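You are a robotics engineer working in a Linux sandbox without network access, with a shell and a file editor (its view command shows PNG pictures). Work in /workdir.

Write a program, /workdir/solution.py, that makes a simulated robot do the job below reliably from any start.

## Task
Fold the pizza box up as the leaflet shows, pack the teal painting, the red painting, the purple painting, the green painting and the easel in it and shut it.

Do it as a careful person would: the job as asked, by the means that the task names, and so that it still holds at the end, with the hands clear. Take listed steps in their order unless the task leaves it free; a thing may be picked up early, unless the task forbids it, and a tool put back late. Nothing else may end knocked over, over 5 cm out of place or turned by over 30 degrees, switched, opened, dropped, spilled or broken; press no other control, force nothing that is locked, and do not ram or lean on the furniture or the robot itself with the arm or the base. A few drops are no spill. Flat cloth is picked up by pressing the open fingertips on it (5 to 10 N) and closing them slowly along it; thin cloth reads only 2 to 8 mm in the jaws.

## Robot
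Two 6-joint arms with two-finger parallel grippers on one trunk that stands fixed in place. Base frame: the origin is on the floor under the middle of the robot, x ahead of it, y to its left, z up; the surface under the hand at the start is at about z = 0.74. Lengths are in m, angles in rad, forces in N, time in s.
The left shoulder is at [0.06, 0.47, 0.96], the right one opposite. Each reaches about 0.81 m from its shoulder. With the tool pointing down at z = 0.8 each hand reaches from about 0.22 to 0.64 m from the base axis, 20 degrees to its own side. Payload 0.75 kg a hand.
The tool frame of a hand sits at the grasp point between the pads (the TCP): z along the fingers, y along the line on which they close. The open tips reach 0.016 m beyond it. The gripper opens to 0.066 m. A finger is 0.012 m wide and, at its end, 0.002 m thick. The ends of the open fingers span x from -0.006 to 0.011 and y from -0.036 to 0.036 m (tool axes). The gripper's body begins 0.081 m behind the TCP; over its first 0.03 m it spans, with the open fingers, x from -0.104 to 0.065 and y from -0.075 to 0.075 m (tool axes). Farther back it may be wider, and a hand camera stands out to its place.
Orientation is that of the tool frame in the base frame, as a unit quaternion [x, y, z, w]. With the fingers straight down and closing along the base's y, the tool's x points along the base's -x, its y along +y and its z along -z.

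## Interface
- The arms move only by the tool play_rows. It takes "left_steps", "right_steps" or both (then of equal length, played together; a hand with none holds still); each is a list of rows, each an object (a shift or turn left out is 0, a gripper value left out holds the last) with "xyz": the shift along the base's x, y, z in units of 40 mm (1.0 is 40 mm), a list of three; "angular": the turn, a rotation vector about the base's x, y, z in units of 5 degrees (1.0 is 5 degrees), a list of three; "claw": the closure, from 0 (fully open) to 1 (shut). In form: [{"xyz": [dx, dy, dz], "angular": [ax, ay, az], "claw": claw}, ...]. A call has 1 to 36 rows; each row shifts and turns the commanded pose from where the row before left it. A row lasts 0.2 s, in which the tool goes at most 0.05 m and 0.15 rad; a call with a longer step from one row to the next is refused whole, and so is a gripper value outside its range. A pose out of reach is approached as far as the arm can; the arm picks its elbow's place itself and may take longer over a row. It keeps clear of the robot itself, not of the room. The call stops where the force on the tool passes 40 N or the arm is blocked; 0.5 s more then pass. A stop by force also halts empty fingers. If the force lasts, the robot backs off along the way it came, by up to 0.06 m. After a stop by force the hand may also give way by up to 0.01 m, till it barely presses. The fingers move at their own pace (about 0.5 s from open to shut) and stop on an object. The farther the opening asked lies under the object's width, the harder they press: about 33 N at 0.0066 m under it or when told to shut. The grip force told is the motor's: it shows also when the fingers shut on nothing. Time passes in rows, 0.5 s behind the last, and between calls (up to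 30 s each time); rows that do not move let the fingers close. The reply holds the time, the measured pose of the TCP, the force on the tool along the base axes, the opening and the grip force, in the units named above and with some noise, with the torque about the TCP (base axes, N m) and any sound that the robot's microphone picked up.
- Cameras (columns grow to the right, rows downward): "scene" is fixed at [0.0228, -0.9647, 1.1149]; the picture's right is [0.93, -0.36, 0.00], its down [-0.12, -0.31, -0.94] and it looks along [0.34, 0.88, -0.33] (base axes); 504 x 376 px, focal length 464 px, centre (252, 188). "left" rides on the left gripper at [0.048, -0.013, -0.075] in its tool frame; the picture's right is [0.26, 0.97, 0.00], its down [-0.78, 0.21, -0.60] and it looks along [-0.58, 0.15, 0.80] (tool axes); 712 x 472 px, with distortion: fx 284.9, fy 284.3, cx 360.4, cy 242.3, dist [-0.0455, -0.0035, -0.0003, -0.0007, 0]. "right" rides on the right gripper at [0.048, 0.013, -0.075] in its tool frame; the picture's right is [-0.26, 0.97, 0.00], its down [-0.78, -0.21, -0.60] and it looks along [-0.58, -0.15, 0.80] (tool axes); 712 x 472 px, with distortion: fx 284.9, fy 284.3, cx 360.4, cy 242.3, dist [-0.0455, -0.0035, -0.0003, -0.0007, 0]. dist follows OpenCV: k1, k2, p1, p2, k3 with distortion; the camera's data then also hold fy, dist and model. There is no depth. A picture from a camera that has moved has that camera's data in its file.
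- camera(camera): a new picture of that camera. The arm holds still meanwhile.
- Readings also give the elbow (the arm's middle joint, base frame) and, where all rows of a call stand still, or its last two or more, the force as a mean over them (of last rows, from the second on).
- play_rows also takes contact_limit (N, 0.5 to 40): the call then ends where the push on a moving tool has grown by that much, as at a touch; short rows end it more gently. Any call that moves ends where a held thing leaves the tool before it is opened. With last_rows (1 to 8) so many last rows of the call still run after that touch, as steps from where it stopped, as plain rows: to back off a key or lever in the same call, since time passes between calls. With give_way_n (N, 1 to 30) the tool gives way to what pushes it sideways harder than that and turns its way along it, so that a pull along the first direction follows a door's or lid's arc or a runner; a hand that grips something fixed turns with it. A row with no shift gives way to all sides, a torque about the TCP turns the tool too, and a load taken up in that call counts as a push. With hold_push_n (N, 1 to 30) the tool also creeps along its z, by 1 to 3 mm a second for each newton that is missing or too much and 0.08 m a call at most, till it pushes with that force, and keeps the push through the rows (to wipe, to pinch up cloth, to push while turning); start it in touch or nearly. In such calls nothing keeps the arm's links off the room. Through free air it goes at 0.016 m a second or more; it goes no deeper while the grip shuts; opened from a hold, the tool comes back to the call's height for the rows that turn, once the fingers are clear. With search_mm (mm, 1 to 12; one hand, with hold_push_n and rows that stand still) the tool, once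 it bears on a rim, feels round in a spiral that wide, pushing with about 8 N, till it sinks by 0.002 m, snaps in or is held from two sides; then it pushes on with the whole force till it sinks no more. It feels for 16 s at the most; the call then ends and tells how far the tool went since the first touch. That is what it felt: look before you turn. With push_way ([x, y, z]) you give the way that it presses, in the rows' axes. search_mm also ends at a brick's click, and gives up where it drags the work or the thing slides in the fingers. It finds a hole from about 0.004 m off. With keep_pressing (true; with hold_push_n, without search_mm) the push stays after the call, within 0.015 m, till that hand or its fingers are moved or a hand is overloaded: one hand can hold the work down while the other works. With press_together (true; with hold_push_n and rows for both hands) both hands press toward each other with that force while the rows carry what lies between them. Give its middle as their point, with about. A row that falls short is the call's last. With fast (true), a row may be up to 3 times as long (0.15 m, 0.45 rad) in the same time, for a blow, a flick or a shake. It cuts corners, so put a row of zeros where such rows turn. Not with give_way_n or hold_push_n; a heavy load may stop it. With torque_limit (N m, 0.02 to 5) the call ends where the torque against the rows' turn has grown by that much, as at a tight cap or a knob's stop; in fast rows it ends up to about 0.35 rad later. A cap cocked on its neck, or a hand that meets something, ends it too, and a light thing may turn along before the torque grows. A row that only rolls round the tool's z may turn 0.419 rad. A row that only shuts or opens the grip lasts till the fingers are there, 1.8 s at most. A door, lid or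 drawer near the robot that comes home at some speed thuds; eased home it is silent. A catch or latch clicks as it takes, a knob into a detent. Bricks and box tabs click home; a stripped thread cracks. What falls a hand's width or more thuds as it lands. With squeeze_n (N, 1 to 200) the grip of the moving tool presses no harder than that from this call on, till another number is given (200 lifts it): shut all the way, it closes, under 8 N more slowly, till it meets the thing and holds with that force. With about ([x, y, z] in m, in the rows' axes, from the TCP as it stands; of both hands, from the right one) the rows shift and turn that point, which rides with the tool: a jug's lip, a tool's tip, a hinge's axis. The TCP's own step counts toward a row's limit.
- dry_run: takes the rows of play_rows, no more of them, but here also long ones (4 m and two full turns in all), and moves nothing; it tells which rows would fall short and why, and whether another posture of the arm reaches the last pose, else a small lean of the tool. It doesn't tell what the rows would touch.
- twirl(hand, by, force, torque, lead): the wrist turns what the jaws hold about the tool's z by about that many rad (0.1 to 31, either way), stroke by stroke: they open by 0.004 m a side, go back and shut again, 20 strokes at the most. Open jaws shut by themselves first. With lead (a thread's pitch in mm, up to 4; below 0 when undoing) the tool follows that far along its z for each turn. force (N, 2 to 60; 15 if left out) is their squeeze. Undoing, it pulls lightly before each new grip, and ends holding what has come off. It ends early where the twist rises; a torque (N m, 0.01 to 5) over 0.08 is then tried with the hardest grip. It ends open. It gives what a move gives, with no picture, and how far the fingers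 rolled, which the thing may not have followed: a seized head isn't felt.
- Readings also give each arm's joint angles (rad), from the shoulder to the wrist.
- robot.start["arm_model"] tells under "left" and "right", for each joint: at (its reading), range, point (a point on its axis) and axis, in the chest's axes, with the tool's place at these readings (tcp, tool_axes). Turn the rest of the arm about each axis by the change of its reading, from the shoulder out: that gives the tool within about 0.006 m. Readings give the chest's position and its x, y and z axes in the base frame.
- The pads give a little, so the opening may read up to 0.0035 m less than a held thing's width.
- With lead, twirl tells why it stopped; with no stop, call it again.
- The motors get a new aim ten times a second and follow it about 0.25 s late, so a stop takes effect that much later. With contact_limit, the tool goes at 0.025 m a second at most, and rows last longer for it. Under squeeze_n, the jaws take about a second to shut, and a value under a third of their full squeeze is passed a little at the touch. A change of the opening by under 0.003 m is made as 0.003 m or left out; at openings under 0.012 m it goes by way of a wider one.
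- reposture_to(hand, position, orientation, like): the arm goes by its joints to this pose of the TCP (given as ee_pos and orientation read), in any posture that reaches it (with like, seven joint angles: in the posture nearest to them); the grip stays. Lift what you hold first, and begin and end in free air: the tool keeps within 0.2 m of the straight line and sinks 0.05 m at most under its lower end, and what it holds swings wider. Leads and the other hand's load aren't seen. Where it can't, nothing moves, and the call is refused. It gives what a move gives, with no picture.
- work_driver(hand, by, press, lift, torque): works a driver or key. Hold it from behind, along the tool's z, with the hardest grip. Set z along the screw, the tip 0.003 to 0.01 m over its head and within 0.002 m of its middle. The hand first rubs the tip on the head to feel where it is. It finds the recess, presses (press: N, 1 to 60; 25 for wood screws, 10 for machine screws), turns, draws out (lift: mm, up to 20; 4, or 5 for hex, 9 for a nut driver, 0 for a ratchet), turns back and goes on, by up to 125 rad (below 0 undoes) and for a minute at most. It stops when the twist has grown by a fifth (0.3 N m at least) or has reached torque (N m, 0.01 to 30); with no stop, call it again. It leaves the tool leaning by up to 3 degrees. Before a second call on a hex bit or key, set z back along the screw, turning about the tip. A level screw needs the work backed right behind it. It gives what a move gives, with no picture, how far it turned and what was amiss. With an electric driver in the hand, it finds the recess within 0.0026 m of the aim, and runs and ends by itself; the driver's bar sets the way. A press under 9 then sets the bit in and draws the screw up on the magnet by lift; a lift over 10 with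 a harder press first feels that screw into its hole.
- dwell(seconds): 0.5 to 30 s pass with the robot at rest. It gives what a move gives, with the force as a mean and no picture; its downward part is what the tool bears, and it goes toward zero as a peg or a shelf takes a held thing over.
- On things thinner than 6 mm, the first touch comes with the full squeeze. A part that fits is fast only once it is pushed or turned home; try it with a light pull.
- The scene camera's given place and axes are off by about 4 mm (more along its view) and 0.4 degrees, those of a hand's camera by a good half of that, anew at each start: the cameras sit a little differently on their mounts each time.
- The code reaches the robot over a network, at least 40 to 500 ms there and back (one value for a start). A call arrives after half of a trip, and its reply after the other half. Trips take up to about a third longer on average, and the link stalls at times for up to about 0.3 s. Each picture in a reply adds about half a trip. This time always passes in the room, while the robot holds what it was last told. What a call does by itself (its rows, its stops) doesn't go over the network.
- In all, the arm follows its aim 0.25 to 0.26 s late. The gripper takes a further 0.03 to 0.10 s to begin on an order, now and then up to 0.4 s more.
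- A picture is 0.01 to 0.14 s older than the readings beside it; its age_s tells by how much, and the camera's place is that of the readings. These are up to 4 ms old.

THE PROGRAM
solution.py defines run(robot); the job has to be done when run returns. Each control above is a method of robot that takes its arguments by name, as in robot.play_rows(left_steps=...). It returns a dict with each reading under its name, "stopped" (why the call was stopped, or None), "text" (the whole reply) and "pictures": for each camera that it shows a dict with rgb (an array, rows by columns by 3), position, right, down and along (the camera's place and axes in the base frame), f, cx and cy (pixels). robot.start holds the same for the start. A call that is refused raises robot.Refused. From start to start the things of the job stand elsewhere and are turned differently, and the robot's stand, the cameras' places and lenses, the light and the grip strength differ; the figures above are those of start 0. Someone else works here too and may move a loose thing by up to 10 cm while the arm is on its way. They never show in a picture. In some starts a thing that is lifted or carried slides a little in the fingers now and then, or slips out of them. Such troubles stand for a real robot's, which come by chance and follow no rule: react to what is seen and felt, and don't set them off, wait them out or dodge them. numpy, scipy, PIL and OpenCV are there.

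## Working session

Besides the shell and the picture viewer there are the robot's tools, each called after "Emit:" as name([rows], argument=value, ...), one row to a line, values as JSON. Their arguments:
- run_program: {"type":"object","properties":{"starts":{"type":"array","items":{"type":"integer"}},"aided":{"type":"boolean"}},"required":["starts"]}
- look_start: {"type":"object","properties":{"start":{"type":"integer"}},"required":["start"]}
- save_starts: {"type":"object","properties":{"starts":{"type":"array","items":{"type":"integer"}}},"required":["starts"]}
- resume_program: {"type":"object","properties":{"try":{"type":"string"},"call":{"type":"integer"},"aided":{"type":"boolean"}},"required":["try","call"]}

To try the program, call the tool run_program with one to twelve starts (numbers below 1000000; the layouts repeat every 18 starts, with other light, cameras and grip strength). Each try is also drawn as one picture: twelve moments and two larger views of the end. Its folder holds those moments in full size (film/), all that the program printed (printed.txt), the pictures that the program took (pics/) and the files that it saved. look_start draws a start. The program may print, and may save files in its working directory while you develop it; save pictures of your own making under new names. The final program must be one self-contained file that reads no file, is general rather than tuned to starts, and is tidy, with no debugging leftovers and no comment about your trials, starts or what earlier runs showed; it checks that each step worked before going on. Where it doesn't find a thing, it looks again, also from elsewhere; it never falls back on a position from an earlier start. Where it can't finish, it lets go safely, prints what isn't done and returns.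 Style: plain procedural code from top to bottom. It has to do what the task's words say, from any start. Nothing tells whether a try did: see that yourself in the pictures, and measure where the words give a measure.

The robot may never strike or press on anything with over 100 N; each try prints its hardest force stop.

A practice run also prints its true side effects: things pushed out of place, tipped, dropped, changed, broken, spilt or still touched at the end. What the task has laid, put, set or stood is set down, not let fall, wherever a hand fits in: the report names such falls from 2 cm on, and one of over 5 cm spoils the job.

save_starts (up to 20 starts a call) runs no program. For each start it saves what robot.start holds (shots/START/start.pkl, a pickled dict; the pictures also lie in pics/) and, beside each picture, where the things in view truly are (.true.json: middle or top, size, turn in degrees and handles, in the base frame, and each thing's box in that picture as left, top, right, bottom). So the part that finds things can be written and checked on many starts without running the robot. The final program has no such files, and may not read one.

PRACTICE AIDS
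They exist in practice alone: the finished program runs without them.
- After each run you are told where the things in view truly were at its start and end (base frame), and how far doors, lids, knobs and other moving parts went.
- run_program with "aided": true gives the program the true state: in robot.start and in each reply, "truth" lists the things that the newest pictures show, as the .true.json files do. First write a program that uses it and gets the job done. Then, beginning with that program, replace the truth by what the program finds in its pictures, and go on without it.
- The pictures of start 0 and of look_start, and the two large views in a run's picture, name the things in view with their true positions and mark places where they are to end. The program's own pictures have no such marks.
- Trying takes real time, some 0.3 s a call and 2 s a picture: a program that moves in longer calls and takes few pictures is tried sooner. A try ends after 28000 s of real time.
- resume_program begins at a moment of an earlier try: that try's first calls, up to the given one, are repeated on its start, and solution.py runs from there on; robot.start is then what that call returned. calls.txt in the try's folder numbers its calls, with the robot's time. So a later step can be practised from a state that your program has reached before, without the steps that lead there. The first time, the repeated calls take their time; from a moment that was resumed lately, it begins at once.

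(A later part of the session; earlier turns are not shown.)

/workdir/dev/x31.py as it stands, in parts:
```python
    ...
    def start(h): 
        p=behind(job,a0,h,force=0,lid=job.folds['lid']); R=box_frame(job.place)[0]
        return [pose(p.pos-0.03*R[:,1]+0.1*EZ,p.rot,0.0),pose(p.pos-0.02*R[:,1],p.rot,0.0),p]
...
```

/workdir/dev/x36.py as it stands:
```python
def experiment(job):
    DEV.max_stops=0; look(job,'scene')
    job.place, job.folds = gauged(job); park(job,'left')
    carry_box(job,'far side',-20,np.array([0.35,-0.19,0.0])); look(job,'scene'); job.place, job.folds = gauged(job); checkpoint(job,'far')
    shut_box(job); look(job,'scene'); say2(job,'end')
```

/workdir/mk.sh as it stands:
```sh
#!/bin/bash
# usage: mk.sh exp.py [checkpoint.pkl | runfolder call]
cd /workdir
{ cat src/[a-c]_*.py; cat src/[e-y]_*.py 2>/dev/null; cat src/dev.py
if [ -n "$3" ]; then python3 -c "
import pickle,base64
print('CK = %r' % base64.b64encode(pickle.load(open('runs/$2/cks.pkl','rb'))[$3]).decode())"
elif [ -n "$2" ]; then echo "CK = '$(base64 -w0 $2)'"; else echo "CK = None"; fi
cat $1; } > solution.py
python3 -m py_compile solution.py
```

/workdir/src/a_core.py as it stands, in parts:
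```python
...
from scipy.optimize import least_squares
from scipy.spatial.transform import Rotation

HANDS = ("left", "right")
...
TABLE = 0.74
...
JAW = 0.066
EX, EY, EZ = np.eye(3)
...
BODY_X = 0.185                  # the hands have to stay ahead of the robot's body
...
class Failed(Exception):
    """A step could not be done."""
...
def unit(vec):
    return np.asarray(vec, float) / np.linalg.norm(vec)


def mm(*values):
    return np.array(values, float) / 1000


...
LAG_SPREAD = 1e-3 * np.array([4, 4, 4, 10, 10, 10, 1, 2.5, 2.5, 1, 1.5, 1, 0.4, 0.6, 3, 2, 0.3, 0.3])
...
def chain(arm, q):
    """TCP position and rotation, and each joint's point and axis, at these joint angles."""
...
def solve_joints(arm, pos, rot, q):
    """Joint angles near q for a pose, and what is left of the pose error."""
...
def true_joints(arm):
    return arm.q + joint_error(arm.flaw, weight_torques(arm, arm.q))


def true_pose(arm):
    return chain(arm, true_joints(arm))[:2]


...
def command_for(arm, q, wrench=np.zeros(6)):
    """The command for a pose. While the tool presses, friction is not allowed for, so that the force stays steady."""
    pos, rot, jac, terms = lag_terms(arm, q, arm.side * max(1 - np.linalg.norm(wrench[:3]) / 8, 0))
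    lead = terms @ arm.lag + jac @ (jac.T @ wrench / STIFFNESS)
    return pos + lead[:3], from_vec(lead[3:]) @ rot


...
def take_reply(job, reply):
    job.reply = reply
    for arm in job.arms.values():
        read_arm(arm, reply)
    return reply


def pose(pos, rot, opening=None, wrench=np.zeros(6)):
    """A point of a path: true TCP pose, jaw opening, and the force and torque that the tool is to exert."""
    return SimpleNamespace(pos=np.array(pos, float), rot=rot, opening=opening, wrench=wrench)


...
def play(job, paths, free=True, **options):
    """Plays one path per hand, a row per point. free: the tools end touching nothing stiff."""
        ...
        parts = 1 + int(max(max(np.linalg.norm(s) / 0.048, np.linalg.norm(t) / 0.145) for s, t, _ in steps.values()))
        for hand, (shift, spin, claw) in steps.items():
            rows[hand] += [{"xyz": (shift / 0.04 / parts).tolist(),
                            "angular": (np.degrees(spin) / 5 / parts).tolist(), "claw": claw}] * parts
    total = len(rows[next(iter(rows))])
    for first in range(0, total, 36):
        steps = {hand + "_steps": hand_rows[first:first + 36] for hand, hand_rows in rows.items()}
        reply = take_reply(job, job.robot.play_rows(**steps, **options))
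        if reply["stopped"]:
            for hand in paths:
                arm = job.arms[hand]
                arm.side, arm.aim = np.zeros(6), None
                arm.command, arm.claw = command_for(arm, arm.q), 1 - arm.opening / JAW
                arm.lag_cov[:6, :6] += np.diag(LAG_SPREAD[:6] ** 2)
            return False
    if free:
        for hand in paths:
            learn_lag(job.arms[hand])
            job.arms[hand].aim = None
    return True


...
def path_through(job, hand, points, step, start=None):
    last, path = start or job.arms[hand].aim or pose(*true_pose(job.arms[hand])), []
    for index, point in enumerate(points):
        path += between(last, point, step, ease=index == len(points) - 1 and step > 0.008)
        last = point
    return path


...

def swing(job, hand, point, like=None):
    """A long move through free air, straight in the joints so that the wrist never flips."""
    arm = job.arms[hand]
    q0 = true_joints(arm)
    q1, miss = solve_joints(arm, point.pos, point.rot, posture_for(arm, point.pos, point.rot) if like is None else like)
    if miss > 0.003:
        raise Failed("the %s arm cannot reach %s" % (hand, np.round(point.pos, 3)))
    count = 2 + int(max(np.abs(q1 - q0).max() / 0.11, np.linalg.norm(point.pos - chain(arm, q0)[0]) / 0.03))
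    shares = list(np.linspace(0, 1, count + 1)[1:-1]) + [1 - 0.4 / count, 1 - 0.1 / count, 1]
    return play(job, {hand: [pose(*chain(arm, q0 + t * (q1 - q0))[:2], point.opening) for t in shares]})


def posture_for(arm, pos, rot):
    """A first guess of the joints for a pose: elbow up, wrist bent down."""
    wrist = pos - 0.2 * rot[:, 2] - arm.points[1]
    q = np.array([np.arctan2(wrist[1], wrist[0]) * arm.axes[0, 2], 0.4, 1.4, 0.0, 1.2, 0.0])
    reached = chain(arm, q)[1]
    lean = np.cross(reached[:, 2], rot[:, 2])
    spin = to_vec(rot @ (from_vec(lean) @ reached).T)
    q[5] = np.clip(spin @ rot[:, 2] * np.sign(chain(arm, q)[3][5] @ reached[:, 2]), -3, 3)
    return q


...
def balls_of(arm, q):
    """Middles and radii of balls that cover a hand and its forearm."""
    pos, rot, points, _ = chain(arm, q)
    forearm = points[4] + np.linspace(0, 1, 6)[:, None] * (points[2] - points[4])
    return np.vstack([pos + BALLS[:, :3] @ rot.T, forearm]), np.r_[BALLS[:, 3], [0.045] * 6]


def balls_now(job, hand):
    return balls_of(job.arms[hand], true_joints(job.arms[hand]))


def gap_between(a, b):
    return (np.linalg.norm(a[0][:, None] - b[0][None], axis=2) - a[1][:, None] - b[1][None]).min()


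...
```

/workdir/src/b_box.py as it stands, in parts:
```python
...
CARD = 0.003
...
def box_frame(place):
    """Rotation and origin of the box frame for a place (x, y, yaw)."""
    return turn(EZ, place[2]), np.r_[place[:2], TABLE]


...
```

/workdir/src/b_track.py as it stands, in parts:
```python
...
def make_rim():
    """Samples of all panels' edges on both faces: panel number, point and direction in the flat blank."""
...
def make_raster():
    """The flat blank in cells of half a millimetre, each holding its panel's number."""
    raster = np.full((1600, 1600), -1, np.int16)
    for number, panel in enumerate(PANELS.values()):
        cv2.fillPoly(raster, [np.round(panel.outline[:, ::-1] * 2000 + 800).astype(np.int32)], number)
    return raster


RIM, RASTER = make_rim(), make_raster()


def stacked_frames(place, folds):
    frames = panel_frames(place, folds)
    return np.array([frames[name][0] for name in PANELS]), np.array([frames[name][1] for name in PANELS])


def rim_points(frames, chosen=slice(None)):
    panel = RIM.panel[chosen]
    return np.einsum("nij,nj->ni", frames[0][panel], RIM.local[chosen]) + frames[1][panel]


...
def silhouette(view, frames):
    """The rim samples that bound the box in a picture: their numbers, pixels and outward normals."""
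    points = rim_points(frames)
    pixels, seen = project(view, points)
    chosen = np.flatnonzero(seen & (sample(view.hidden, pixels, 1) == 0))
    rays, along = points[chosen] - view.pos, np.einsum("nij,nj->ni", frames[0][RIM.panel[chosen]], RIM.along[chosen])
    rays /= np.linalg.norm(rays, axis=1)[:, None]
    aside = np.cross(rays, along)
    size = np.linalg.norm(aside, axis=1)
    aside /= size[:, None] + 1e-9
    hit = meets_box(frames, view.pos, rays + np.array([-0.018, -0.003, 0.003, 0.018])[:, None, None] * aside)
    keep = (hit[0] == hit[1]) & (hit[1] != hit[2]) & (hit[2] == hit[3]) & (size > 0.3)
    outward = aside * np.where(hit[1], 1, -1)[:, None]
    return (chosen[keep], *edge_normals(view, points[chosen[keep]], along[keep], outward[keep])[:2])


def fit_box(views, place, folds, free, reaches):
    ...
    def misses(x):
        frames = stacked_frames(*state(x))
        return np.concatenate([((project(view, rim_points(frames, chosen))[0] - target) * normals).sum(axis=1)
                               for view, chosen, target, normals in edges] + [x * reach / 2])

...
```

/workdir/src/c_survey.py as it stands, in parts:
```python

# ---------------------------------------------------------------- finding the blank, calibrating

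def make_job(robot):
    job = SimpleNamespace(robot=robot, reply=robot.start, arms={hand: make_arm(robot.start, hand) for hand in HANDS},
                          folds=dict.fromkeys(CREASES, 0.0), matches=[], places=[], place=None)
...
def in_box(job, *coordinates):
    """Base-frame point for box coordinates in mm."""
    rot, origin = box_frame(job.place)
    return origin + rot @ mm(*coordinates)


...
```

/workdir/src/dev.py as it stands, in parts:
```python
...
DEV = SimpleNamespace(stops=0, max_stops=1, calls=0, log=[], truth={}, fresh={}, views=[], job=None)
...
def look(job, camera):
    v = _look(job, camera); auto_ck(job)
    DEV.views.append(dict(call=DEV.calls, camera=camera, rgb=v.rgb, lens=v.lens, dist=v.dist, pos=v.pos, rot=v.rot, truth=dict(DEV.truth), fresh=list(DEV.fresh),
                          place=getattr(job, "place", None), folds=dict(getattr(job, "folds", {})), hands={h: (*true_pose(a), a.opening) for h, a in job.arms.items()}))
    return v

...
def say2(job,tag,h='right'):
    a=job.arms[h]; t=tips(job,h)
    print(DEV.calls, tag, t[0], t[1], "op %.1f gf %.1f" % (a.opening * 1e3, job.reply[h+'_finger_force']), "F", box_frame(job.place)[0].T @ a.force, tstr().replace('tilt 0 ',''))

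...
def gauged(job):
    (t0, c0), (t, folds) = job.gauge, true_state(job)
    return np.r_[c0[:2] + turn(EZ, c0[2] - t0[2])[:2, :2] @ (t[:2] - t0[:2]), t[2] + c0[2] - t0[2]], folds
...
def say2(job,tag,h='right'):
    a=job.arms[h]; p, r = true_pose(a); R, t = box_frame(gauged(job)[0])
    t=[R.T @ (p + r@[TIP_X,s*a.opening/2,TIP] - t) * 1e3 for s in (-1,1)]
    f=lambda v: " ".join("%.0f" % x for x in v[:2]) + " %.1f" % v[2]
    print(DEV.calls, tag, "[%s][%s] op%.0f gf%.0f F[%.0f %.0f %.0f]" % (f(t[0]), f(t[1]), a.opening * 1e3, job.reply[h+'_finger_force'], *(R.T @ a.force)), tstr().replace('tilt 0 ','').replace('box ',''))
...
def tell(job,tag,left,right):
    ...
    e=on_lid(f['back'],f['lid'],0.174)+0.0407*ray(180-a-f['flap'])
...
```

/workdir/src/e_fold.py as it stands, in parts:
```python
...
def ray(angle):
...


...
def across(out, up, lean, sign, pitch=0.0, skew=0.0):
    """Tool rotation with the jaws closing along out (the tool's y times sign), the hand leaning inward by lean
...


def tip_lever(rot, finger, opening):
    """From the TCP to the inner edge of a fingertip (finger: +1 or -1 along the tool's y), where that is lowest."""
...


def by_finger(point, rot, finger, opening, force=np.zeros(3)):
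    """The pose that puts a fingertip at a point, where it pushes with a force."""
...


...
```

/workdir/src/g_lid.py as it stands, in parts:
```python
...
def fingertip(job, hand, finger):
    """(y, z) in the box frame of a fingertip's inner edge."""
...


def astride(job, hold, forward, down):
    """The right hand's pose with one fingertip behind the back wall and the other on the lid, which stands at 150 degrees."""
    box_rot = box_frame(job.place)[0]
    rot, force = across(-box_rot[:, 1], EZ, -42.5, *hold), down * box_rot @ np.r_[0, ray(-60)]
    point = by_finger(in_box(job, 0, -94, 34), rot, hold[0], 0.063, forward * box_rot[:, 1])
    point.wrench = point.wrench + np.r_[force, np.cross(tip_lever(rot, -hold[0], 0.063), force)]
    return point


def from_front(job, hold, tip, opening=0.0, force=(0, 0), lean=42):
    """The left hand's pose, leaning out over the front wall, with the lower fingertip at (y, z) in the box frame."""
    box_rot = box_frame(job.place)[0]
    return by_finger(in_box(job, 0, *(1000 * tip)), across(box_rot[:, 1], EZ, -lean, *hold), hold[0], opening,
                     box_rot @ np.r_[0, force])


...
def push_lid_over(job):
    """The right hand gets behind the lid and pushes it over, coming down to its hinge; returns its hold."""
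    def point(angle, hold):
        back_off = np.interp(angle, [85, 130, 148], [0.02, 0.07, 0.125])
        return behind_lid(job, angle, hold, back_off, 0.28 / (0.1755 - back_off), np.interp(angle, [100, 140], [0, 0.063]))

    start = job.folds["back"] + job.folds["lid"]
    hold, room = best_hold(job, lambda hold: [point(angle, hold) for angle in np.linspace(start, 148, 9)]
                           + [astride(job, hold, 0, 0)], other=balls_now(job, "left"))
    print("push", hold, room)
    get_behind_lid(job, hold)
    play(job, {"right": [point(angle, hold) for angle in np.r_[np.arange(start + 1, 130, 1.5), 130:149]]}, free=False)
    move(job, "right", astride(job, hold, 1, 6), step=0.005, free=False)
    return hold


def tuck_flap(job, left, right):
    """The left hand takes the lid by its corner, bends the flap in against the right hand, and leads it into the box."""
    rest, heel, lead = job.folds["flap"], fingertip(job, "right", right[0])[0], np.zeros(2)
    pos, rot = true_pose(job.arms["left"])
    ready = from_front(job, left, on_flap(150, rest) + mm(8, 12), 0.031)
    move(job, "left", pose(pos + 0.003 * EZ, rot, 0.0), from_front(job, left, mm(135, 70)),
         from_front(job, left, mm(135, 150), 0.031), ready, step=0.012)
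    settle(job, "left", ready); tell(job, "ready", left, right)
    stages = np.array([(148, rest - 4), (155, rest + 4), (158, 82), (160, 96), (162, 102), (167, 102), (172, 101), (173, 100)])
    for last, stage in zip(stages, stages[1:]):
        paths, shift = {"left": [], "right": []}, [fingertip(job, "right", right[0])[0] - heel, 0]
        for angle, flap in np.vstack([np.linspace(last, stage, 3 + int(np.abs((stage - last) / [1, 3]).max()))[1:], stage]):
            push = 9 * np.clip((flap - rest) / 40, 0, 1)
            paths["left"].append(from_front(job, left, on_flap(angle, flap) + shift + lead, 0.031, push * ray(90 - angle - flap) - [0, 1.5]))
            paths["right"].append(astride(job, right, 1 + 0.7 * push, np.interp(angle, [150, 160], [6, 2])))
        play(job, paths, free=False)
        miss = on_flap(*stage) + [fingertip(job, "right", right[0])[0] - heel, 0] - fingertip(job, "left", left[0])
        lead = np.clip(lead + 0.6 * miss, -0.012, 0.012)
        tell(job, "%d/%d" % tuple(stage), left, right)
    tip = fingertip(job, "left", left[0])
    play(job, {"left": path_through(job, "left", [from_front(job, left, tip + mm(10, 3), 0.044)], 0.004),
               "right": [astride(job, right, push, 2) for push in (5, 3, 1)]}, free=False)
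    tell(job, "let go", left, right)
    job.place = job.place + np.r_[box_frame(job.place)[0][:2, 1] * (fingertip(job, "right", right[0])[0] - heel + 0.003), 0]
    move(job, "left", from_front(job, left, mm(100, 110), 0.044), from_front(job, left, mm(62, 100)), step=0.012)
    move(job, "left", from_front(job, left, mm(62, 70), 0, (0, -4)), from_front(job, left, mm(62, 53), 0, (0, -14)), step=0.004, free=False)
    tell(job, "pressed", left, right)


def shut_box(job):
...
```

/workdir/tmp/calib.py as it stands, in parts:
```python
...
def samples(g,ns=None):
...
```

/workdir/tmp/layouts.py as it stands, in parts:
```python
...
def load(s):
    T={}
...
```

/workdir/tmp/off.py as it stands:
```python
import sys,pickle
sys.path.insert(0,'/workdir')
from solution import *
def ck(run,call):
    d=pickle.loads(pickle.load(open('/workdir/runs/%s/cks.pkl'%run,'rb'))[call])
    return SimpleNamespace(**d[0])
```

Emit:
resume_program(try="070_start16", call=644, aided=true)

```text
start 16: the program ran to its end; ended at 1954 s after 37 calls; force stops 0; side effects: none; picture: runs/077_start16/film.png
truly, at the start (base frame, m): pizza box middle [0.383, -0.211, 0.741], turned -171.0 degrees; teal painting middle [0.462, 0.14, 0.757], turned -74.0 degrees; pizza box inside top [0.384, -0.213, 0.743], turned -171.0 degrees; red painting middle [0.487, 0.054, 0.757], turned -73.0 degrees; purple painting middle [0.553, 0.167, 0.757], turned -75.0 degrees; green painting middle [0.579, 0.081, 0.757], turned -72.0 degrees; easel middle [0.657, 0.151, 0.758], turned -74.0 degrees; pizza box front wall middle [0.366, -0.097, 0.741], turned to -0.0 degrees (shut 90.0, open 0.0); pizza box wall top middle [0.362, -0.07, 0.741], turned to -0.0 degrees (shut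 90.0, open 0.0); pizza box left side middle [0.503, -0.193, 0.741], turned to 0.0 degrees (shut 90.0, open 0.0); pizza box right side middle [0.264, -0.23, 0.741], turned to 0.0 degrees (shut 90.0, open 0.0); pizza box inner wall middle [0.358, -0.043, 0.741], turned to 0.0 degrees (shut 90.0, open 0.0); pizza box back wall middle [0.401, -0.326, 0.741], turned to -0.0 degrees (shut 90.0, open 0.0); pizza box left front ear middle [0.485, -0.077, 0.741], turned to -0.0 degrees (shut 90.0, open 0.0); pizza box right front ear middle [0.246, -0.114, 0.741], turned to -0.0 degrees (shut 90.0, open 0.0); pizza box left back ear middle [0.52, -0.307, 0.741], turned to 0.0 degrees (shut 90.0, open 0.0)
truly, at the end (base frame, m): pizza box middle [0.309, -0.03, 0.741], turned 175.0 degrees; teal painting middle [0.462, 0.144, 0.757], turned -74.0 degrees; pizza box inside top [0.309, -0.032, 0.743], turned 175.0 degrees; red painting middle [0.487, 0.058, 0.757], turned -74.0 degrees; purple painting middle [0.553, 0.17, 0.757], turned -76.0 degrees; green painting middle [0.578, 0.083, 0.757], turned -72.0 degrees; easel middle [0.657, 0.152, 0.758], turned -74.0 degrees; pizza box wall top middle [0.316, 0.058, 0.789], turned to 90.9 degrees (shut 90.0, open 0.0); pizza box lid middle [0.293, -0.234, 0.805], turned to 33.0 degrees (shut 90.0, open 0.0); pizza box left lid wing middle [0.385, -0.232, 0.821], turned to 92.7 degrees (shut 90.0, open 0.0); pizza box inner wall middle [0.316, 0.054, 0.766], turned to 88.3 degrees (shut 90.0, open 0.0); pizza box front wall middle [0.317, 0.061, 0.766], turned to 89.4 degrees (shut 90.0, open 0.0); pizza box left back ear middle [0.372, -0.127, 0.766], turned to 82.9 degrees (shut 90.0, open 0.0); pizza box back wall middle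 [0.3, -0.146, 0.745], turned to 8.0 degrees (shut 90.0, open 0.0); pizza box right lid wing middle [0.204, -0.217, 0.821], turned to 94.7 degrees (shut 90.0, open 0.0); pizza box lid flap middle [0.288, -0.294, 0.881], turned to 64.5 degrees (shut 90.0, open 0.0)
truly, parts that move: pizza box front wall turns from 90 (shut) to 0 (open) degrees: -0 at the start, -0 to 90.5 on the way, 89.4 at the end; pizza box wall top turns from 90 (shut) to 0 (open) degrees: -0 at the start, -0 to 90.9 on the way, 90.9 at the end; pizza box left side turns from 90 (shut) to 0 (open) degrees: 0 at the start, 0 to 89.3 on the way, 89.3 at the end; pizza box right side turns from 90 (shut) to 0 (open) degrees: 0 at the start, 0 to 89.3 on the way, 89.3 at the end; pizza box inner wall turns from 90 (shut) to 0 (open) degrees: 0 at the start, 0 to 90 on the way, 88.3 at the end; pizza box back wall turns from 90 (shut) to 0 (open) degrees: -0 at the start, -0 to 90.5 on the way, 8 at the end; pizza box left front ear turns from 90 (shut) to 0 (open) degrees: -0 at the start, -0 to -0 on the way, -0 at the end; pizza box right front ear turns from 90 (shut) to 0 (open) degrees: -0 at the start, -0 to -0 on the way, -0 at the end
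CHECKPOINT far call 652 t 1876 320 -46 y-2 t0 | be87,87 w93,95,53 L59,25
left (1, 0) 0.3553669137519926
658 anchor [3 79 48.9][3 79 48.9] op0 gf26 F[1 -1 18] 319 -41 y0 t0 | be87,87 w93,95,53 L58,24
push (-1, 0) 0.30302967220311494
667 ready b10 a47 f65 rho125 gap-311.6 c [ 76.2 140.5] e [-243.4  174.6] B [-101.    31.5] FL [-7.  -3.8] FR [0.2 2.9] box [-10.4   9.8] t 0
668 155/57 b10 a47 f65 rho96 gap-319.9 c [ 73.2 110.9] e [-243.7  174.4] B [-101.    31.4] FL [-0.5  3.9] FR [0.1 2.5] box [-10.4   9.8] t 0
669 158/82 b10 a46 f65 rho81 gap-322.1 c [69.8 96.7] e [-244.   174.2] B [-98.9  33. ] FL [3.9 1.5] FR [-2.2 -0.8] box [-10.4   9.9] t 0
670 160/96 b10 a46 f65 rho76 gap-319.4 c [65.5 93.1] e [-244.   174.2] B [-96.2  34.7] FL [5.6 2.1] FR [-0.3 -0.7] box [-10.4   9.9] t 0
671 162/102 b10 a46 f65 rho71 gap-321.5 c [65.5 87.5] e [-244.   174.2] B [-96.   34.9] FL [-0.1  3.3] FR [-1.4 -1.1] box [-10.4   9.9] t 0
672 167/102 b10 a46 f65 rho57 gap-329.5 c [68.1 71.7] e [-244.   174.2] B [-95.7  35.2] FL [-0.5  3. ] FR [ 0.7 -0.8] box [-10.4   9.9] t 0
673 172/101 b10 a46 f65 rho42 gap-338.8 c [71.1 53.8] e [-244.   174.2] B [-95.4  35.5] FL [-1.   3.4] FR [ 0.2 -1.6] box [-10.4   9.9] t 0
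674 173/100 b10 a46 f65 rho39 gap-342.2 c [73.5 50.4] e [-244.   174.2] B [-95.2  35.6] FL [0.  3.7] FR [-0.4  0.6] box [-10.4   9.9] t 0
675 let go b10 a44 f65 rho36 gap-348.8 c [76.8 53.9] e [-250.8  169.2] B [-105.9   32.9] FL [-0.1 -4.4] FR [0.7 2.8] box [-10.3  15.5] t 0
677 pressed b9 a44 f65 rho14 gap-337.0 c [58.1 38.4] e [-252.6  167.6] B [-107.1   31.7] FL [0.5 6.1] FR [0.4 2.7] box [-10.5  12.1] t 0
680 off b8 a41 f64 rho103 gap-312.7 c [ 57.  138.6] e [-259.6  161.6] B [-136.9  108.5] FL [-0.3 -5.7] FR [ 2.5 -4.5] box [-10.6  12.5] t 0
681 end [10 -137 108.5][7 -89 153.1] op65 gf0 F[1 3 -4] 309 -30 y-5 t0 | be83,83 w93,95,64 L8,33
```

View /workdir/runs/077_start16/film.png

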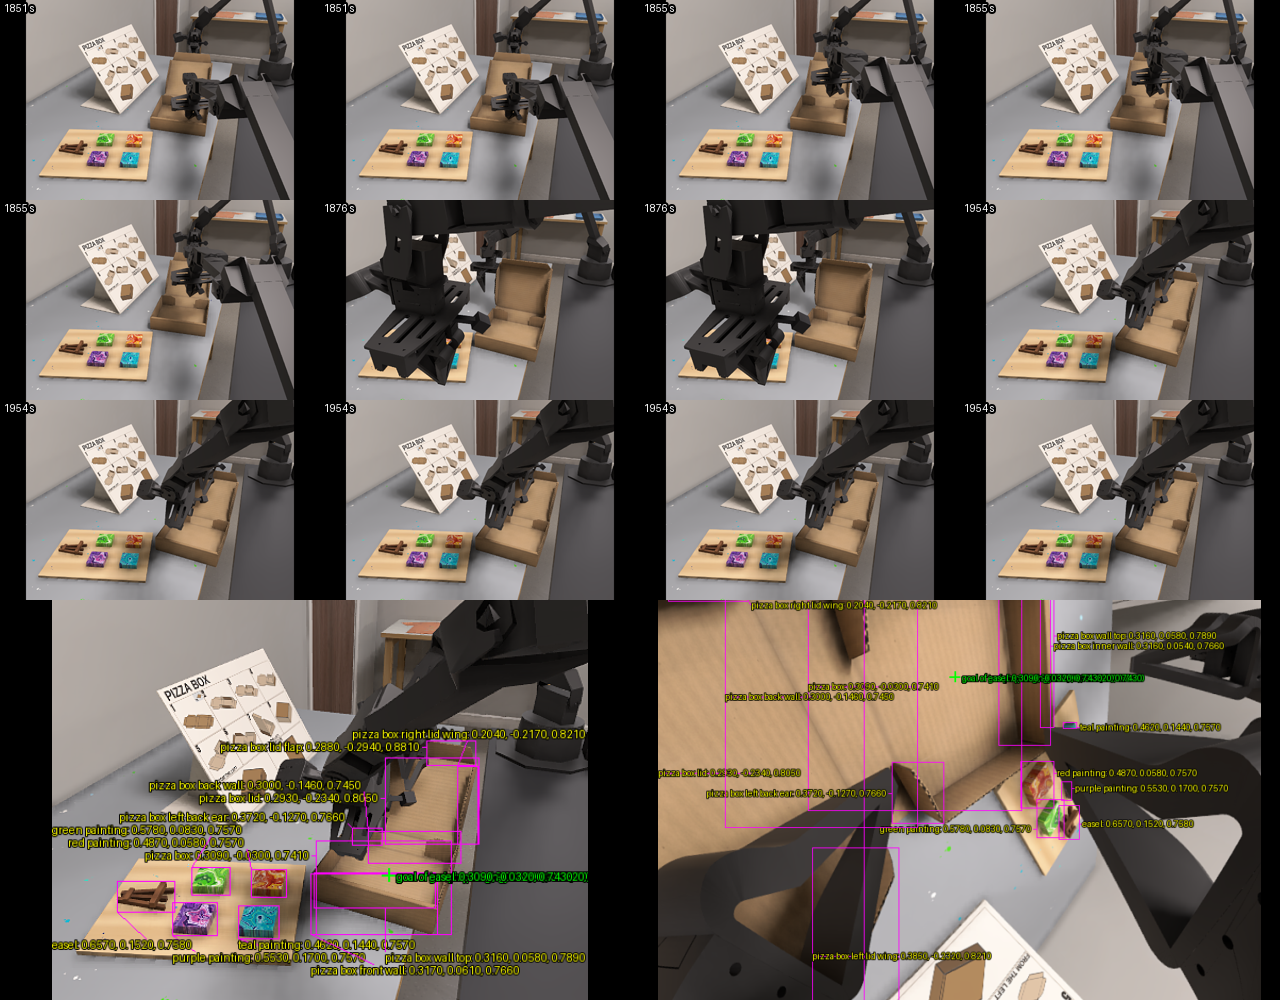

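```bash
cd /workdir; sed -n '640,660p' runs/077_start16/calls.txt | cut -c1-200; cat > tmp/t5.py <<'EOF'
import sys; sys.path.insert(0,'/workdir/tmp')
from off import *
for c in (644,):
    j=ck('070_start16',c); print(c,j.place,{k:round(v) for k,v in j.folds.items()})
    for h,a in j.arms.items(): print(h,true_pose(a)[0],a.q)
cks=pickle.load(open('/workdir/runs/077_start16/cks.pkl','rb'))
for c in sorted(cks)[:10]:
    d=pickle.loads(cks[c]); j=SimpleNamespace(**d[0]); print(c,j.place*1e3,d[2]['pizza box']['centre'],[ (true_pose(a)[0]*1e3,np.degrees(a.q)) for a in j.arms.values()][1])
EOF
python3 tmp/t5.py
```

```text
640 1840.5 s play_rows
641 1844.2 s dwell
642 1849.5 s play_rows
643 1851.2 s play_rows
644 1854.4 s play_rows
645 1854.6 s camera
646 1860.0 s play_rows
647 1866.8 s play_rows
648 1868.9 s play_rows
649 1870.4 s play_rows
650 1873.1 s play_rows
651 1876.1 s play_rows
652 1876.3 s camera
653 1880.5 s play_rows
654 1883.0 s play_rows
655 1884.1 s play_rows
656 1885.2 s play_rows
657 1886.3 s play_rows
658 1888.0 s play_rows
659 1893.0 s play_rows
660 1896.6 s play_rows
644 [ 0.4 -0.2  0.1] {'front': 89, 'top': 89, 'inner': 90, 'back': 24, 'lid': 2, 'flap': 54, 'far side': 89, 'far front ear': 90, 'far back ear': 82, 'far wing': 93, 'near side': 89, 'near front ear': 90, 'near back ear': 84, 'near wing': 95}
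left [ 0.4 -0.1  0.9] [ 1.1  1.   0.6  0.   1.  -0. ]
right [ 0.4 -0.5  0.9] [-0.4  0.4  1.9  0.8  1.4 -0.8]
645 [ 381.2 -150.8   86.3] [0.383, -0.147, 0.741] (array([ 415.2, -479.8,  874.4]), array([-23.3,  24.9, 107.8,  43.7,  78.6, -46.8]))
646 [ 381.  -150.4   88.8] [0.383, -0.147, 0.741] (array([ 415.6, -480. ,  875.5]), array([-23.3,  24.7, 107.8,  43.8,  78.6, -46.8]))
647 [ 381.  -150.4   88.8] [0.352, -0.102, 0.75] (array([ 484. , -171.4,  835.1]), array([ 35.6,  40.9,  70.9,   1.1,  66.9, 122.1]))
648 [ 381.  -150.4   88.8] [0.342, -0.096, 0.741] (array([ 477.6, -163.5,  785.6]), array([ 36.7,  45.4,  72.8,   1.1,  60.7, 123.3]))
649 [ 381.  -150.4   88.8] [0.342, -0.097, 0.742] (array([ 479.5, -164.2,  784.1]), array([ 36.4,  45.7,  72.4,   1.5,  60.7, 122.7]))
650 [ 381.  -150.4   88.8] [0.333, -0.08, 0.741] (array([ 447. , -211.5,  782.9]), array([ 34. ,  36.9,  90. ,   1.5,  52. , 125.6]))
651 [ 381.  -150.4   88.8] [0.32, -0.046, 0.742] (array([ 447.6, -211.9,  831.8]), array([ 34. ,  31.7,  88.6,   1.2,  58.6, 125.8]))
652 [ 350. -190.    0.] [0.32, -0.046, 0.741] (array([ 447.6, -211.9,  831.8]), array([ 34. ,  31.7,  88.6,   1.2,  58.6, 125.8]))
653 [319.4 -49.1 -51.7] [0.32, -0.044, 0.741] (array([ 448.4, -211.7,  833.7]), array([ 34. ,  31.5,  88.5,   1.1,  58.7, 125.9]))
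654 [319.4 -49.1 -51.7] [0.32, -0.043, 0.741] (array([ 448.9, -211.3,  834.4]), array([ 34. ,  31.5,  88.4,   1.2,  58.7, 125.9]))
```

```bash
cd /workdir; grep -h -i "out of reach\|fell short\|falls short" runs/*/printed.txt | cut -c1-260 | sort | uniq -c | sort -rn | head; python3 - <<'EOF'
import sys,pickle,json,glob
sys.path.insert(0,'/workdir/tmp')
from layouts import *
for s in range(18):
    T=load(s)
    print(s,[(n,t.get('centre'),t.get('yaw'),t.get('size'),t.get('tilt')) for n,t in T.items() if 'leaf' in n or 'board' in n])
st=pickle.load(open('/workdir/shots/0/start.pkl','rb'))
print(st['text'][:3000])
print(st['arm_model']['left']['range'])
EOF
grep -h -o "box leaflet[^;]*;" runs/*/calls.txt runs/*/printed.txt 2>/dev/null | sort | uniq | head
```

```text
      2 FAILED the near front ear is out of reach
      1 the near side is out of reach
      1 FAILED the near wing is out of reach
      1 FAILED the far front ear is out of reach
      1   TXT 660 left hand out of reach, approached as far as the arm can: row 6 (row 6: the arm would meet the robot's body; short by 0.005 m and 0.0 rad)
      1   TXT 648 right hand out of reach, approached as far as the arm can: row 1 (row 1: the arm would meet the other arm; short by 0.026 m and 0.017 rad)
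      1   TXT 647 right hand out of reach, approached as far as the arm can: row 1 (row 1: the arm would meet the other arm; short by 0.013 m and 0.017 rad)
      1   TXT 646 right hand out of reach, approached as far as the arm can: row 29 (row 29: the arm would meet the other arm; short by 0.004 m and 0.017 rad)
      1   TXT 59 right hand out of reach, approached as far as the arm can: row 1 (row 1: the arm can't take that pose from this posture; short by 0.009 m and 0.14 rad)
      1   TXT 58 right hand out of reach, approached as far as the arm can: row 1 (row 1: the arm can't take that pose from this posture; short by 0.005 m and 0.017 rad)
0 [('mini painting board', [0.396, 0.275, 0.744], 159.0, [0.22, 0.3, 0.009], 0)]
1 [('mini painting board', [0.442, 0.249, 0.744], 122.0, [0.22, 0.3, 0.009], 0)]
2 [('mini painting board', [0.57, 0.169, 0.744], 84.0, [0.22, 0.3, 0.009], 0)]
3 [('mini painting board', [0.431, 0.17, 0.744], 174.0, [0.22, 0.3, 0.009], 0)]
4 [('mini painting board', [0.407, 0.267, 0.744], -113.0, [0.22, 0.3, 0.009], 0)]
5 [('mini painting board', [0.554, 0.1, 0.744], -111.0, [0.22, 0.3, 0.009], 0)]
6 [('mini painting board', [0.4, 0.065, 0.744], -73.0, [0.22, 0.3, 0.009], 0)]
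7 [('mini painting board', [0.395, 0.124, 0.744], -109.0, [0.22, 0.3, 0.009], 0)]
8 []
9 [('mini painting board', [0.545, 0.219, 0.744], -92.0, [0.22, 0.3, 0.009], 0)]
10 [('mini painting board', [0.387, 0.143, 0.744], 7.0, [0.22, 0.3, 0.009], 0)]
11 [('mini painting board', [0.442, 0.097, 0.744], -61.0, [0.22, 0.3, 0.009], 0)]
12 [('mini painting board', [0.379, 0.302, 0.744], -14.0, [0.22, 0.3, 0.009], 0)]
13 [('box leaflet', [0.617, -0.317, 0.873], -87.0, [0.42, 0.193, 0.265], 0), ('mini painting board', [0.427, 0.082, 0.744], 176.0, [0.22, 0.3, 0.009], 0)]
14 []
15 []
16 []
17 [('mini painting board', [0.419, 0.221, 0.744], -88.0, [0.22, 0.3, 0.009], 0)]
time_s: 0.0
left_ee_pos: [0.3243, 0.3075, 1.0731]
left_orientation: [0.001, 1.0, 0.003, -0.005]
left_ft_force: [0.7, 0.5, -0.1]
left_torque: [-0.02, -0.01, 0.0]
left_opening: 0.066
left_finger_force: 0.0
left_joint angles: [0.55, -0.154, 0.0, 1.7, 0.002, 1.607, 0.548]
left_elbow: [0.0707, 0.4629, 1.2662]
right_ee_pos: [0.2872, 0.0167, 0.945]
right_orientation: [-0.002, 1.0, -0.008, -0.003]
right_ft_force: [-0.5, -0.5, -1.0]
right_torque: [0.04, -0.02, -0.01]
right_opening: 0.066
right_finger_force: 0.1
right_joint angles: [1.134, 0.71, 0.0, 0.874, 0.0, 1.574, 1.129]
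right_elbow: [0.162, -0.2519, 1.1491]
chest position: [-0.0002, 0.0001, 0.96]
chest axes: [[1.0, 0.0, 0.0], [0.0, 1.0, 0.0], [0.0, 0.0, 1.0]]
[[-3.05433, 3.05433], [-1.81514, 1.22173], [0.0, 0.0], [0.03491, 3.10669], [-3.05433, 3.05433], [-1.8326, 2.19911], [-3.05433, 3.05433]]
```

```bash
cd /workdir; python3 - <<'EOF'
import re
s=open('src/a_core.py').read()
old=s[s.index('def swing(job'):s.index('def posture_for')]
s=s.replace(old,'')
s=s.replace('''        if reply["stopped"]:
            for hand in paths:
                arm = job.arms[hand]
                arm.side, arm.aim = np.zeros(6), None
                arm.command, arm.claw = command_for(arm, arm.q), 1 - arm.opening / JAW
                arm.lag_cov[:6, :6] += np.diag(LAG_SPREAD[:6] ** 2)
            return False
''','''        if reply["stopped"] or "out of reach" in reply["text"]:
            for hand in paths:
                arm = job.arms[hand]
                arm.side, arm.aim = np.zeros(6), None
                arm.command, arm.claw = command_for(arm, arm.q), 1 - arm.opening / JAW
                arm.lag_cov[:6, :6] += np.diag(LAG_SPREAD[:6] ** 2)
            return False
''')
s=s.replace('''def gap_between(a, b):
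    return (np.linalg.norm(a[0][:, None] - b[0][None], axis=2) - a[1][:, None] - b[1][None]).min()
''','''def gap_between(a, b):
    return (cdist(a[0], b[0]) - a[1][:, None] - b[1][None]).min()
''')
s=s.replace('from scipy.spatial.transform','from scipy.spatial.distance import cdist\nfrom scipy.spatial.transform')
open('src/a_core.py','w').write(s)

s=open('src/b_track.py').read()
s=s.replace('''RIM, RASTER = make_rim(), make_raster()
''','''def make_skin():
    """Samples all over the panels: panel number and point in the flat blank."""
    rows, columns = np.nonzero(RASTER[::24, ::24] >= 0)
    inside = np.c_[rows * 0.012 - 0.4, columns * 0.012 - 0.4, np.full(len(rows), CARD / 2)]
    return SimpleNamespace(panel=RASTER[::24, ::24][rows, columns], local=inside)


RIM, RASTER = make_rim(), make_raster()
SKIN = make_skin()
''')
s=s.replace('''def rim_points(frames, chosen=slice(None)):
    panel = RIM.panel[chosen]
    return np.einsum("nij,nj->ni", frames[0][panel], RIM.local[chosen]) + frames[1][panel]
''','''def placed(samples, frames, chosen=slice(None)):
    """Base-frame points of samples of the blank."""
    panel = samples.panel[chosen]
    return np.einsum("nij,nj->ni", frames[0][panel], samples.local[chosen]) + frames[1][panel]
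''')
s=s.replace('rim_points(frames)','placed(RIM, frames)').replace('rim_points(frames, chosen)','placed(RIM, frames, chosen)')
open('src/b_track.py','w').write(s)

s=open('src/c_survey.py').read()
s=s.replace('''

# ---------------------------------------------------------------- finding the blank, calibrating
''','''

# ---------------------------------------------------------------- long moves

def other_hand(hand):
    return HANDS[hand == "left"]


def intrusion(arm, q, other, box):
    """How far (m) an arm is inside the margins around the other arm, the box, the table, the leaflet and the body."""
    middles, radii = balls_of(arm, q)
    radii = np.r_[0.04, radii[1:]]
    heights = middles[:, 2] - TABLE
    gaps = np.array([gap_between((middles, radii), other) - 0.02, gap_between((middles, radii), box),
                     (heights - radii).min() - 0.03, (middles[:10, 0] - radii[:10]).min() - BODY_X + 0.02,
                     np.maximum(0.85 * (LEAFLET_X - middles[:, 0]) + 0.5 * heights - radii, middles[:, 1] - 0.05).min()])
    return np.maximum(0.02 - gaps, 0).sum()


def raised(arm, q, height):
    """The joints with the hand higher up, and drawn toward the shoulder as far as that takes."""
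    pos, rot = chain(arm, q)[:2]
    for pull in (0, 0.4, 0.8, 1.5):
        joints, miss = solve_joints(arm, pos + height * (EZ - pull * unit((pos - arm.points[1]) * [1, 1, 0])), rot, q)
        if miss < 0.001 and joints[2] > 0.45:
            return joints
    return q


def joint_route(arm, stations):
    """Joint angles, a row apart, along straight lines through the stations."""
    route = []
    for a, b in zip(stations, stations[1:]):
        count = 1 + int(max(np.abs(b - a).max() / 0.11, np.linalg.norm(chain(arm, b)[0] - chain(arm, a)[0]) / 0.03))
        route += list(np.linspace(a, b, count + 1)[1:])
    last = route[-2] if len(route) > 1 else stations[0]
    return route[:-1] + [last + share * (route[-1] - last) for share in (0.6, 0.9, 1)]


def swing(job, hand, point):
    """A long move through free air, over whatever is in the way, and straight in the joints so that the wrist never flips."""
    arm = job.arms[hand]
    start, (end, miss) = true_joints(arm), solve_joints(arm, point.pos, point.rot, posture_for(arm, point.pos, point.rot))
    if miss > 0.003:
        raise Failed("the %s arm cannot reach %s" % (hand, np.round(point.pos, 3)))
    box = np.zeros((1, 3)) if job.place is None else placed(SKIN, stacked_frames(job.place, job.folds))
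    obstacles, routes = (balls_now(job, other_hand(hand)), (box, np.full(len(box), 0.005))), []
    for level in (0, 0.87, 0.92, 0.97, 1.03):
        ups = [raised(arm, q, level - chain(arm, q)[0][2]) if chain(arm, q)[0][2] < level else None for q in (start, end)]
        route = joint_route(arm, [start] + [q for q in ups if q is not None] + [end])
        routes.append((sum(intrusion(arm, q, *obstacles) + 0.0005 for q in route), route))
    route = min(routes, key=lambda option: option[0])[1]
    if not play(job, {hand: [pose(*chain(arm, q)[:2], point.opening) for q in route]}):
        raise Failed("the %s arm was stopped on its way" % hand)


# ---------------------------------------------------------------- finding the blank, calibrating
''')
open('src/c_survey.py','w').write(s)
s=open('src/a_core.py').read()
s=s.replace('''HULL = ''','''LEAFLET_X = 0.53                # beyond this the leaflet stands, leaning back
HULL = ''',1)
open('src/a_core.py','w').write(s)
EOF
./mk.sh dev/x36.py 070_start16 644
```

```text
(no output)
```

Emit:
resume_program(try="070_start16", call=644, aided=true)

```text
start 16: the program ran to its end; ended at 1970 s after 39 calls; force stops 0; side effects: art box lid is still touched; picture: runs/078_start16/film.png
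truly, at the start (base frame, m): pizza box middle [0.383, -0.211, 0.741], turned -171.0 degrees; teal painting middle [0.462, 0.14, 0.757], turned -74.0 degrees; pizza box inside top [0.384, -0.213, 0.743], turned -171.0 degrees; red painting middle [0.487, 0.054, 0.757], turned -73.0 degrees; purple painting middle [0.553, 0.167, 0.757], turned -75.0 degrees; green painting middle [0.579, 0.081, 0.757], turned -72.0 degrees; easel middle [0.657, 0.151, 0.758], turned -74.0 degrees; pizza box front wall middle [0.366, -0.097, 0.741], turned to -0.0 degrees (shut 90.0, open 0.0); pizza box wall top middle [0.362, -0.07, 0.741], turned to -0.0 degrees (shut 90.0, open 0.0); pizza box left side middle [0.503, -0.193, 0.741], turned to 0.0 degrees (shut 90.0, open 0.0); pizza box right side middle [0.264, -0.23, 0.741], turned to 0.0 degrees (shut 90.0, open 0.0); pizza box inner wall middle [0.358, -0.043, 0.741], turned to 0.0 degrees (shut 90.0, open 0.0); pizza box back wall middle [0.401, -0.326, 0.741], turned to -0.0 degrees (shut 90.0, open 0.0); pizza box left front ear middle [0.485, -0.077, 0.741], turned to -0.0 degrees (shut 90.0, open 0.0); pizza box right front ear middle [0.246, -0.114, 0.741], turned to -0.0 degrees (shut 90.0, open 0.0); pizza box left back ear middle [0.52, -0.307, 0.741], turned to 0.0 degrees (shut 90.0, open 0.0)
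truly, at the end (base frame, m): pizza box middle [0.352, -0.183, 0.741], turned -179.0 degrees; teal painting middle [0.462, 0.14, 0.757], turned -74.0 degrees; pizza box inside top [0.352, -0.185, 0.743], turned -179.0 degrees; red painting middle [0.487, 0.054, 0.757], turned -73.0 degrees; purple painting middle [0.553, 0.167, 0.757], turned -75.0 degrees; green painting middle [0.579, 0.081, 0.757], turned -72.0 degrees; easel middle [0.657, 0.151, 0.758], turned -74.0 degrees; pizza box lid middle [0.353, -0.27, 0.863], turned to 53.6 degrees (shut 90.0, open 0.0); pizza box lid flap middle [0.352, -0.22, 0.944], turned to 69.4 degrees (shut 90.0, open 0.0); pizza box left lid wing middle [0.444, -0.25, 0.859], turned to 92.5 degrees (shut 90.0, open 0.0); pizza box right lid wing middle [0.262, -0.253, 0.859], turned to 94.4 degrees (shut 90.0, open 0.0); pizza box wall top middle [0.35, -0.094, 0.79], turned to 89.6 degrees (shut 90.0, open 0.0); pizza box back wall middle [0.354, -0.288, 0.762], turned to 56.9 degrees (shut 90.0, open 0.0); pizza box inner wall middle [0.35, -0.098, 0.766], turned to 89.5 degrees (shut 90.0, open 0.0); pizza box front wall middle [0.35, -0.091, 0.766], turned to 89.4 degrees (shut 90.0, open 0.0); pizza box left back ear middle [0.423, -0.271, 0.766], turned to 87.0 degrees (shut 90.0, open 0.0)
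truly, parts that move: pizza box front wall turns from 90 (shut) to 0 (open) degrees: -0 at the start, -0 to 90.6 on the way, 89.4 at the end; pizza box wall top turns from 90 (shut) to 0 (open) degrees: -0 at the start, -0 to 89.6 on the way, 89.6 at the end; pizza box left side turns from 90 (shut) to 0 (open) degrees: 0 at the start, 0 to 89.3 on the way, 89.3 at the end; pizza box right side turns from 90 (shut) to 0 (open) degrees: 0 at the start, 0 to 89.3 on the way, 89.3 at the end; pizza box inner wall turns from 90 (shut) to 0 (open) degrees: 0 at the start, 0 to 90 on the way, 89.5 at the end; pizza box back wall turns from 90 (shut) to 0 (open) degrees: -0 at the start, -0 to 90.5 on the way, 56.9 at the end; pizza box left front ear turns from 90 (shut) to 0 (open) degrees: -0 at the start, -0 to -0 on the way, -0 at the end; pizza box right front ear turns from 90 (shut) to 0 (open) degrees: -0 at the start, -0 to -0 on the way, -0 at the end
CHECKPOINT far call 653 t 1879 352 -186 y1 t0 | be85,85 w93,95,54 L37,2
left (-1, 0) 0.30473185563257876
659 anchor [-1 84 51.3][-1 84 51.3] op0 gf25 F[-2 0 16] 352 -186 y1 t0 | be85,85 w93,95,54 L37,2
push (-1, 0) 0.48275709331387884
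669 ready b90 a150 f54 rho20 gap11.3 c [ 82.7 140.8] e [ 96.8 120.7] B [-96.3  33.8] FL [9.5 0.9] FR [-0.2  3.6] box [-0.3  3. ] t 0
670 155/57 b90 a156 f64 rho18 gap0.4 c [ 82.2 111.2] e [98.5 95. ] B [-95.4  32.9] FL [0.6 4.7] FR [-0.8  2.2] box [-0.5  1.7] t 0
671 158/82 b88 a159 f84 rho17 gap0.2 c [78.5 96.9] e [87.7 75.1] B [-96.5  33.6] FL [12.7  3. ] FR [-2.6 -0.9] box [0.7 2.5] t 0
672 160/96 b85 a156 f107 rho27 gap0.3 c [68.3 93.5] e [68.4 79.2] B [-98.1  34.5] FL [12.7  3.6] FR [-3.5 -0.2] box [1.1 5.1] t 0
673 162/102 b85 a156 f114 rho27 gap0.1 c [65.1 92.5] e [63.5 78.4] B [-98.5  34.8] FL [3. 5.] FR [-3.  -1.4] box [2.3 5.6] t 0
674 167/102 b86 a164 f116 rho27 gap-0.2 c [69.  69.7] e [65. 56.] B [-97.3  35.5] FL [6.  4.6] FR [-4.2 -0.3] box [1.  5.1] t 0
675 172/101 b86 a169 f121 rho25 gap-0.3 c [68.8 59.4] e [62.6 45.2] B [-97.3  35.6] FL [1.5 3.7] FR [-3.1 -1.4] box [0.6 5.9] t 0
676 173/100 b88 a172 f119 rho24 gap-0.6 c [71.5 52.1] e [64.8 36.9] B [-96.8  36. ] FL [1.1 1.6] FR [-0.8 -0.8] box [-2.1  7.7] t 0
677 let go b86 a168 f92 rho33 gap0.1 c [82.9 54. ] e [82.7 46.2] B [-97.5  33.3] FL [-2.7 -6. ] FR [0.3 1.7] box [-1.9  4.9] t 0
679 pressed b84 a152 f70 rho65 gap-59.9 c [67.3 44. ] e [ 87.6 104.1] B [-98.8  32.8] FL [ 0.7 13.8] FR [-1.6  1.9] box [-0.3 -0.8] t 0
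682 off b57 a110 f69 rho119 gap-60.6 c [ 62.5 145.9] e [-16.1 204.8] B [-129.2  111.6] FL [-5.9 -5.4] FR [ 1.2 -5.1] box [-0.3 -1. ] t 0
683 end [2 -129 111.6][2 -80 156.2] op66 gf0 F[-0 1 -5] 352 -183 y1 t0 | be87,87 w92,94,69 L57,54
```

```bash
cd /workdir; python3 - <<'EOF'
s=open('src/g_lid.py').read()
old=s[s.index('def astride'):s.index('def from_front')]
s=s.replace(old,'''def astride(job, hold, angle, forward, down):
    """The right hand's pose with one fingertip behind the back wall and the other on the lid, which stands at an angle."""
    box_rot, lean = box_frame(job.place)[0], 42.5 - 0.88 * (angle - 150)
    rot, force = across(-box_rot[:, 1], EZ, -lean, *hold), down * box_rot @ np.r_[0, ray(90 - angle)]
    point = by_finger(in_box(job, 0, -94, 34), rot, hold[0], 0.063, forward * box_rot[:, 1])
    point.wrench = point.wrench + np.r_[force, np.cross(tip_lever(rot, -hold[0], 0.063), force)]
    return point


''')
s=s.replace('astride(job, hold, 0, 0)]','astride(job, hold, angle, 0, 0) for angle in (150, 180)]').replace('astride(job, hold, 1, 6)','astride(job, hold, 150, 1, 6)')
s=s.replace('astride(job, right, 1 + 0.7 * push','astride(job, right, 150, 1 + 0.7 * push')
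old=s[s.index('    tip = fingertip(job, "left", left[0])\n'):s.index('    job.place = job.place + np.r_[box_frame')]
s=s.replace(old,'''    play(job, {"right": [astride(job, right, angle, 5, np.interp(angle, [160, 174], [2, 9])) for angle in range(152, 178, 2)]},
         free=False)
    tell(job, "held", left, right)
    tip = fingertip(job, "left", left[0])
    play(job, {"left": path_through(job, "left", [from_front(job, left, tip + mm(*step), 0.036) for step in ((12, 4), (24, 14))], 0.004),
               "right": [astride(job, right, *stage) for stage in np.linspace((176, 5, 9), (180, 1, 12), 5)]}, free=False)
    tell(job, "let go", left, right)
''')
s=s.replace('from_front(job, left, mm(100, 110), 0.044)','from_front(job, left, mm(100, 110), 0.036)')
open('src/g_lid.py','w').write(s)
EOF
cat > dev/x37.py <<'EOF'
def experiment(job):
    DEV.max_stops=0; look(job,'scene')
    job.place, job.folds = gauged(job)
    shut_box(job); take_reply(job, job.robot.dwell(seconds=10)); look(job,'scene'); say2(job,'end')
EOF
./mk.sh dev/x37.py 078_start16 653
```

```text
(no output)
```

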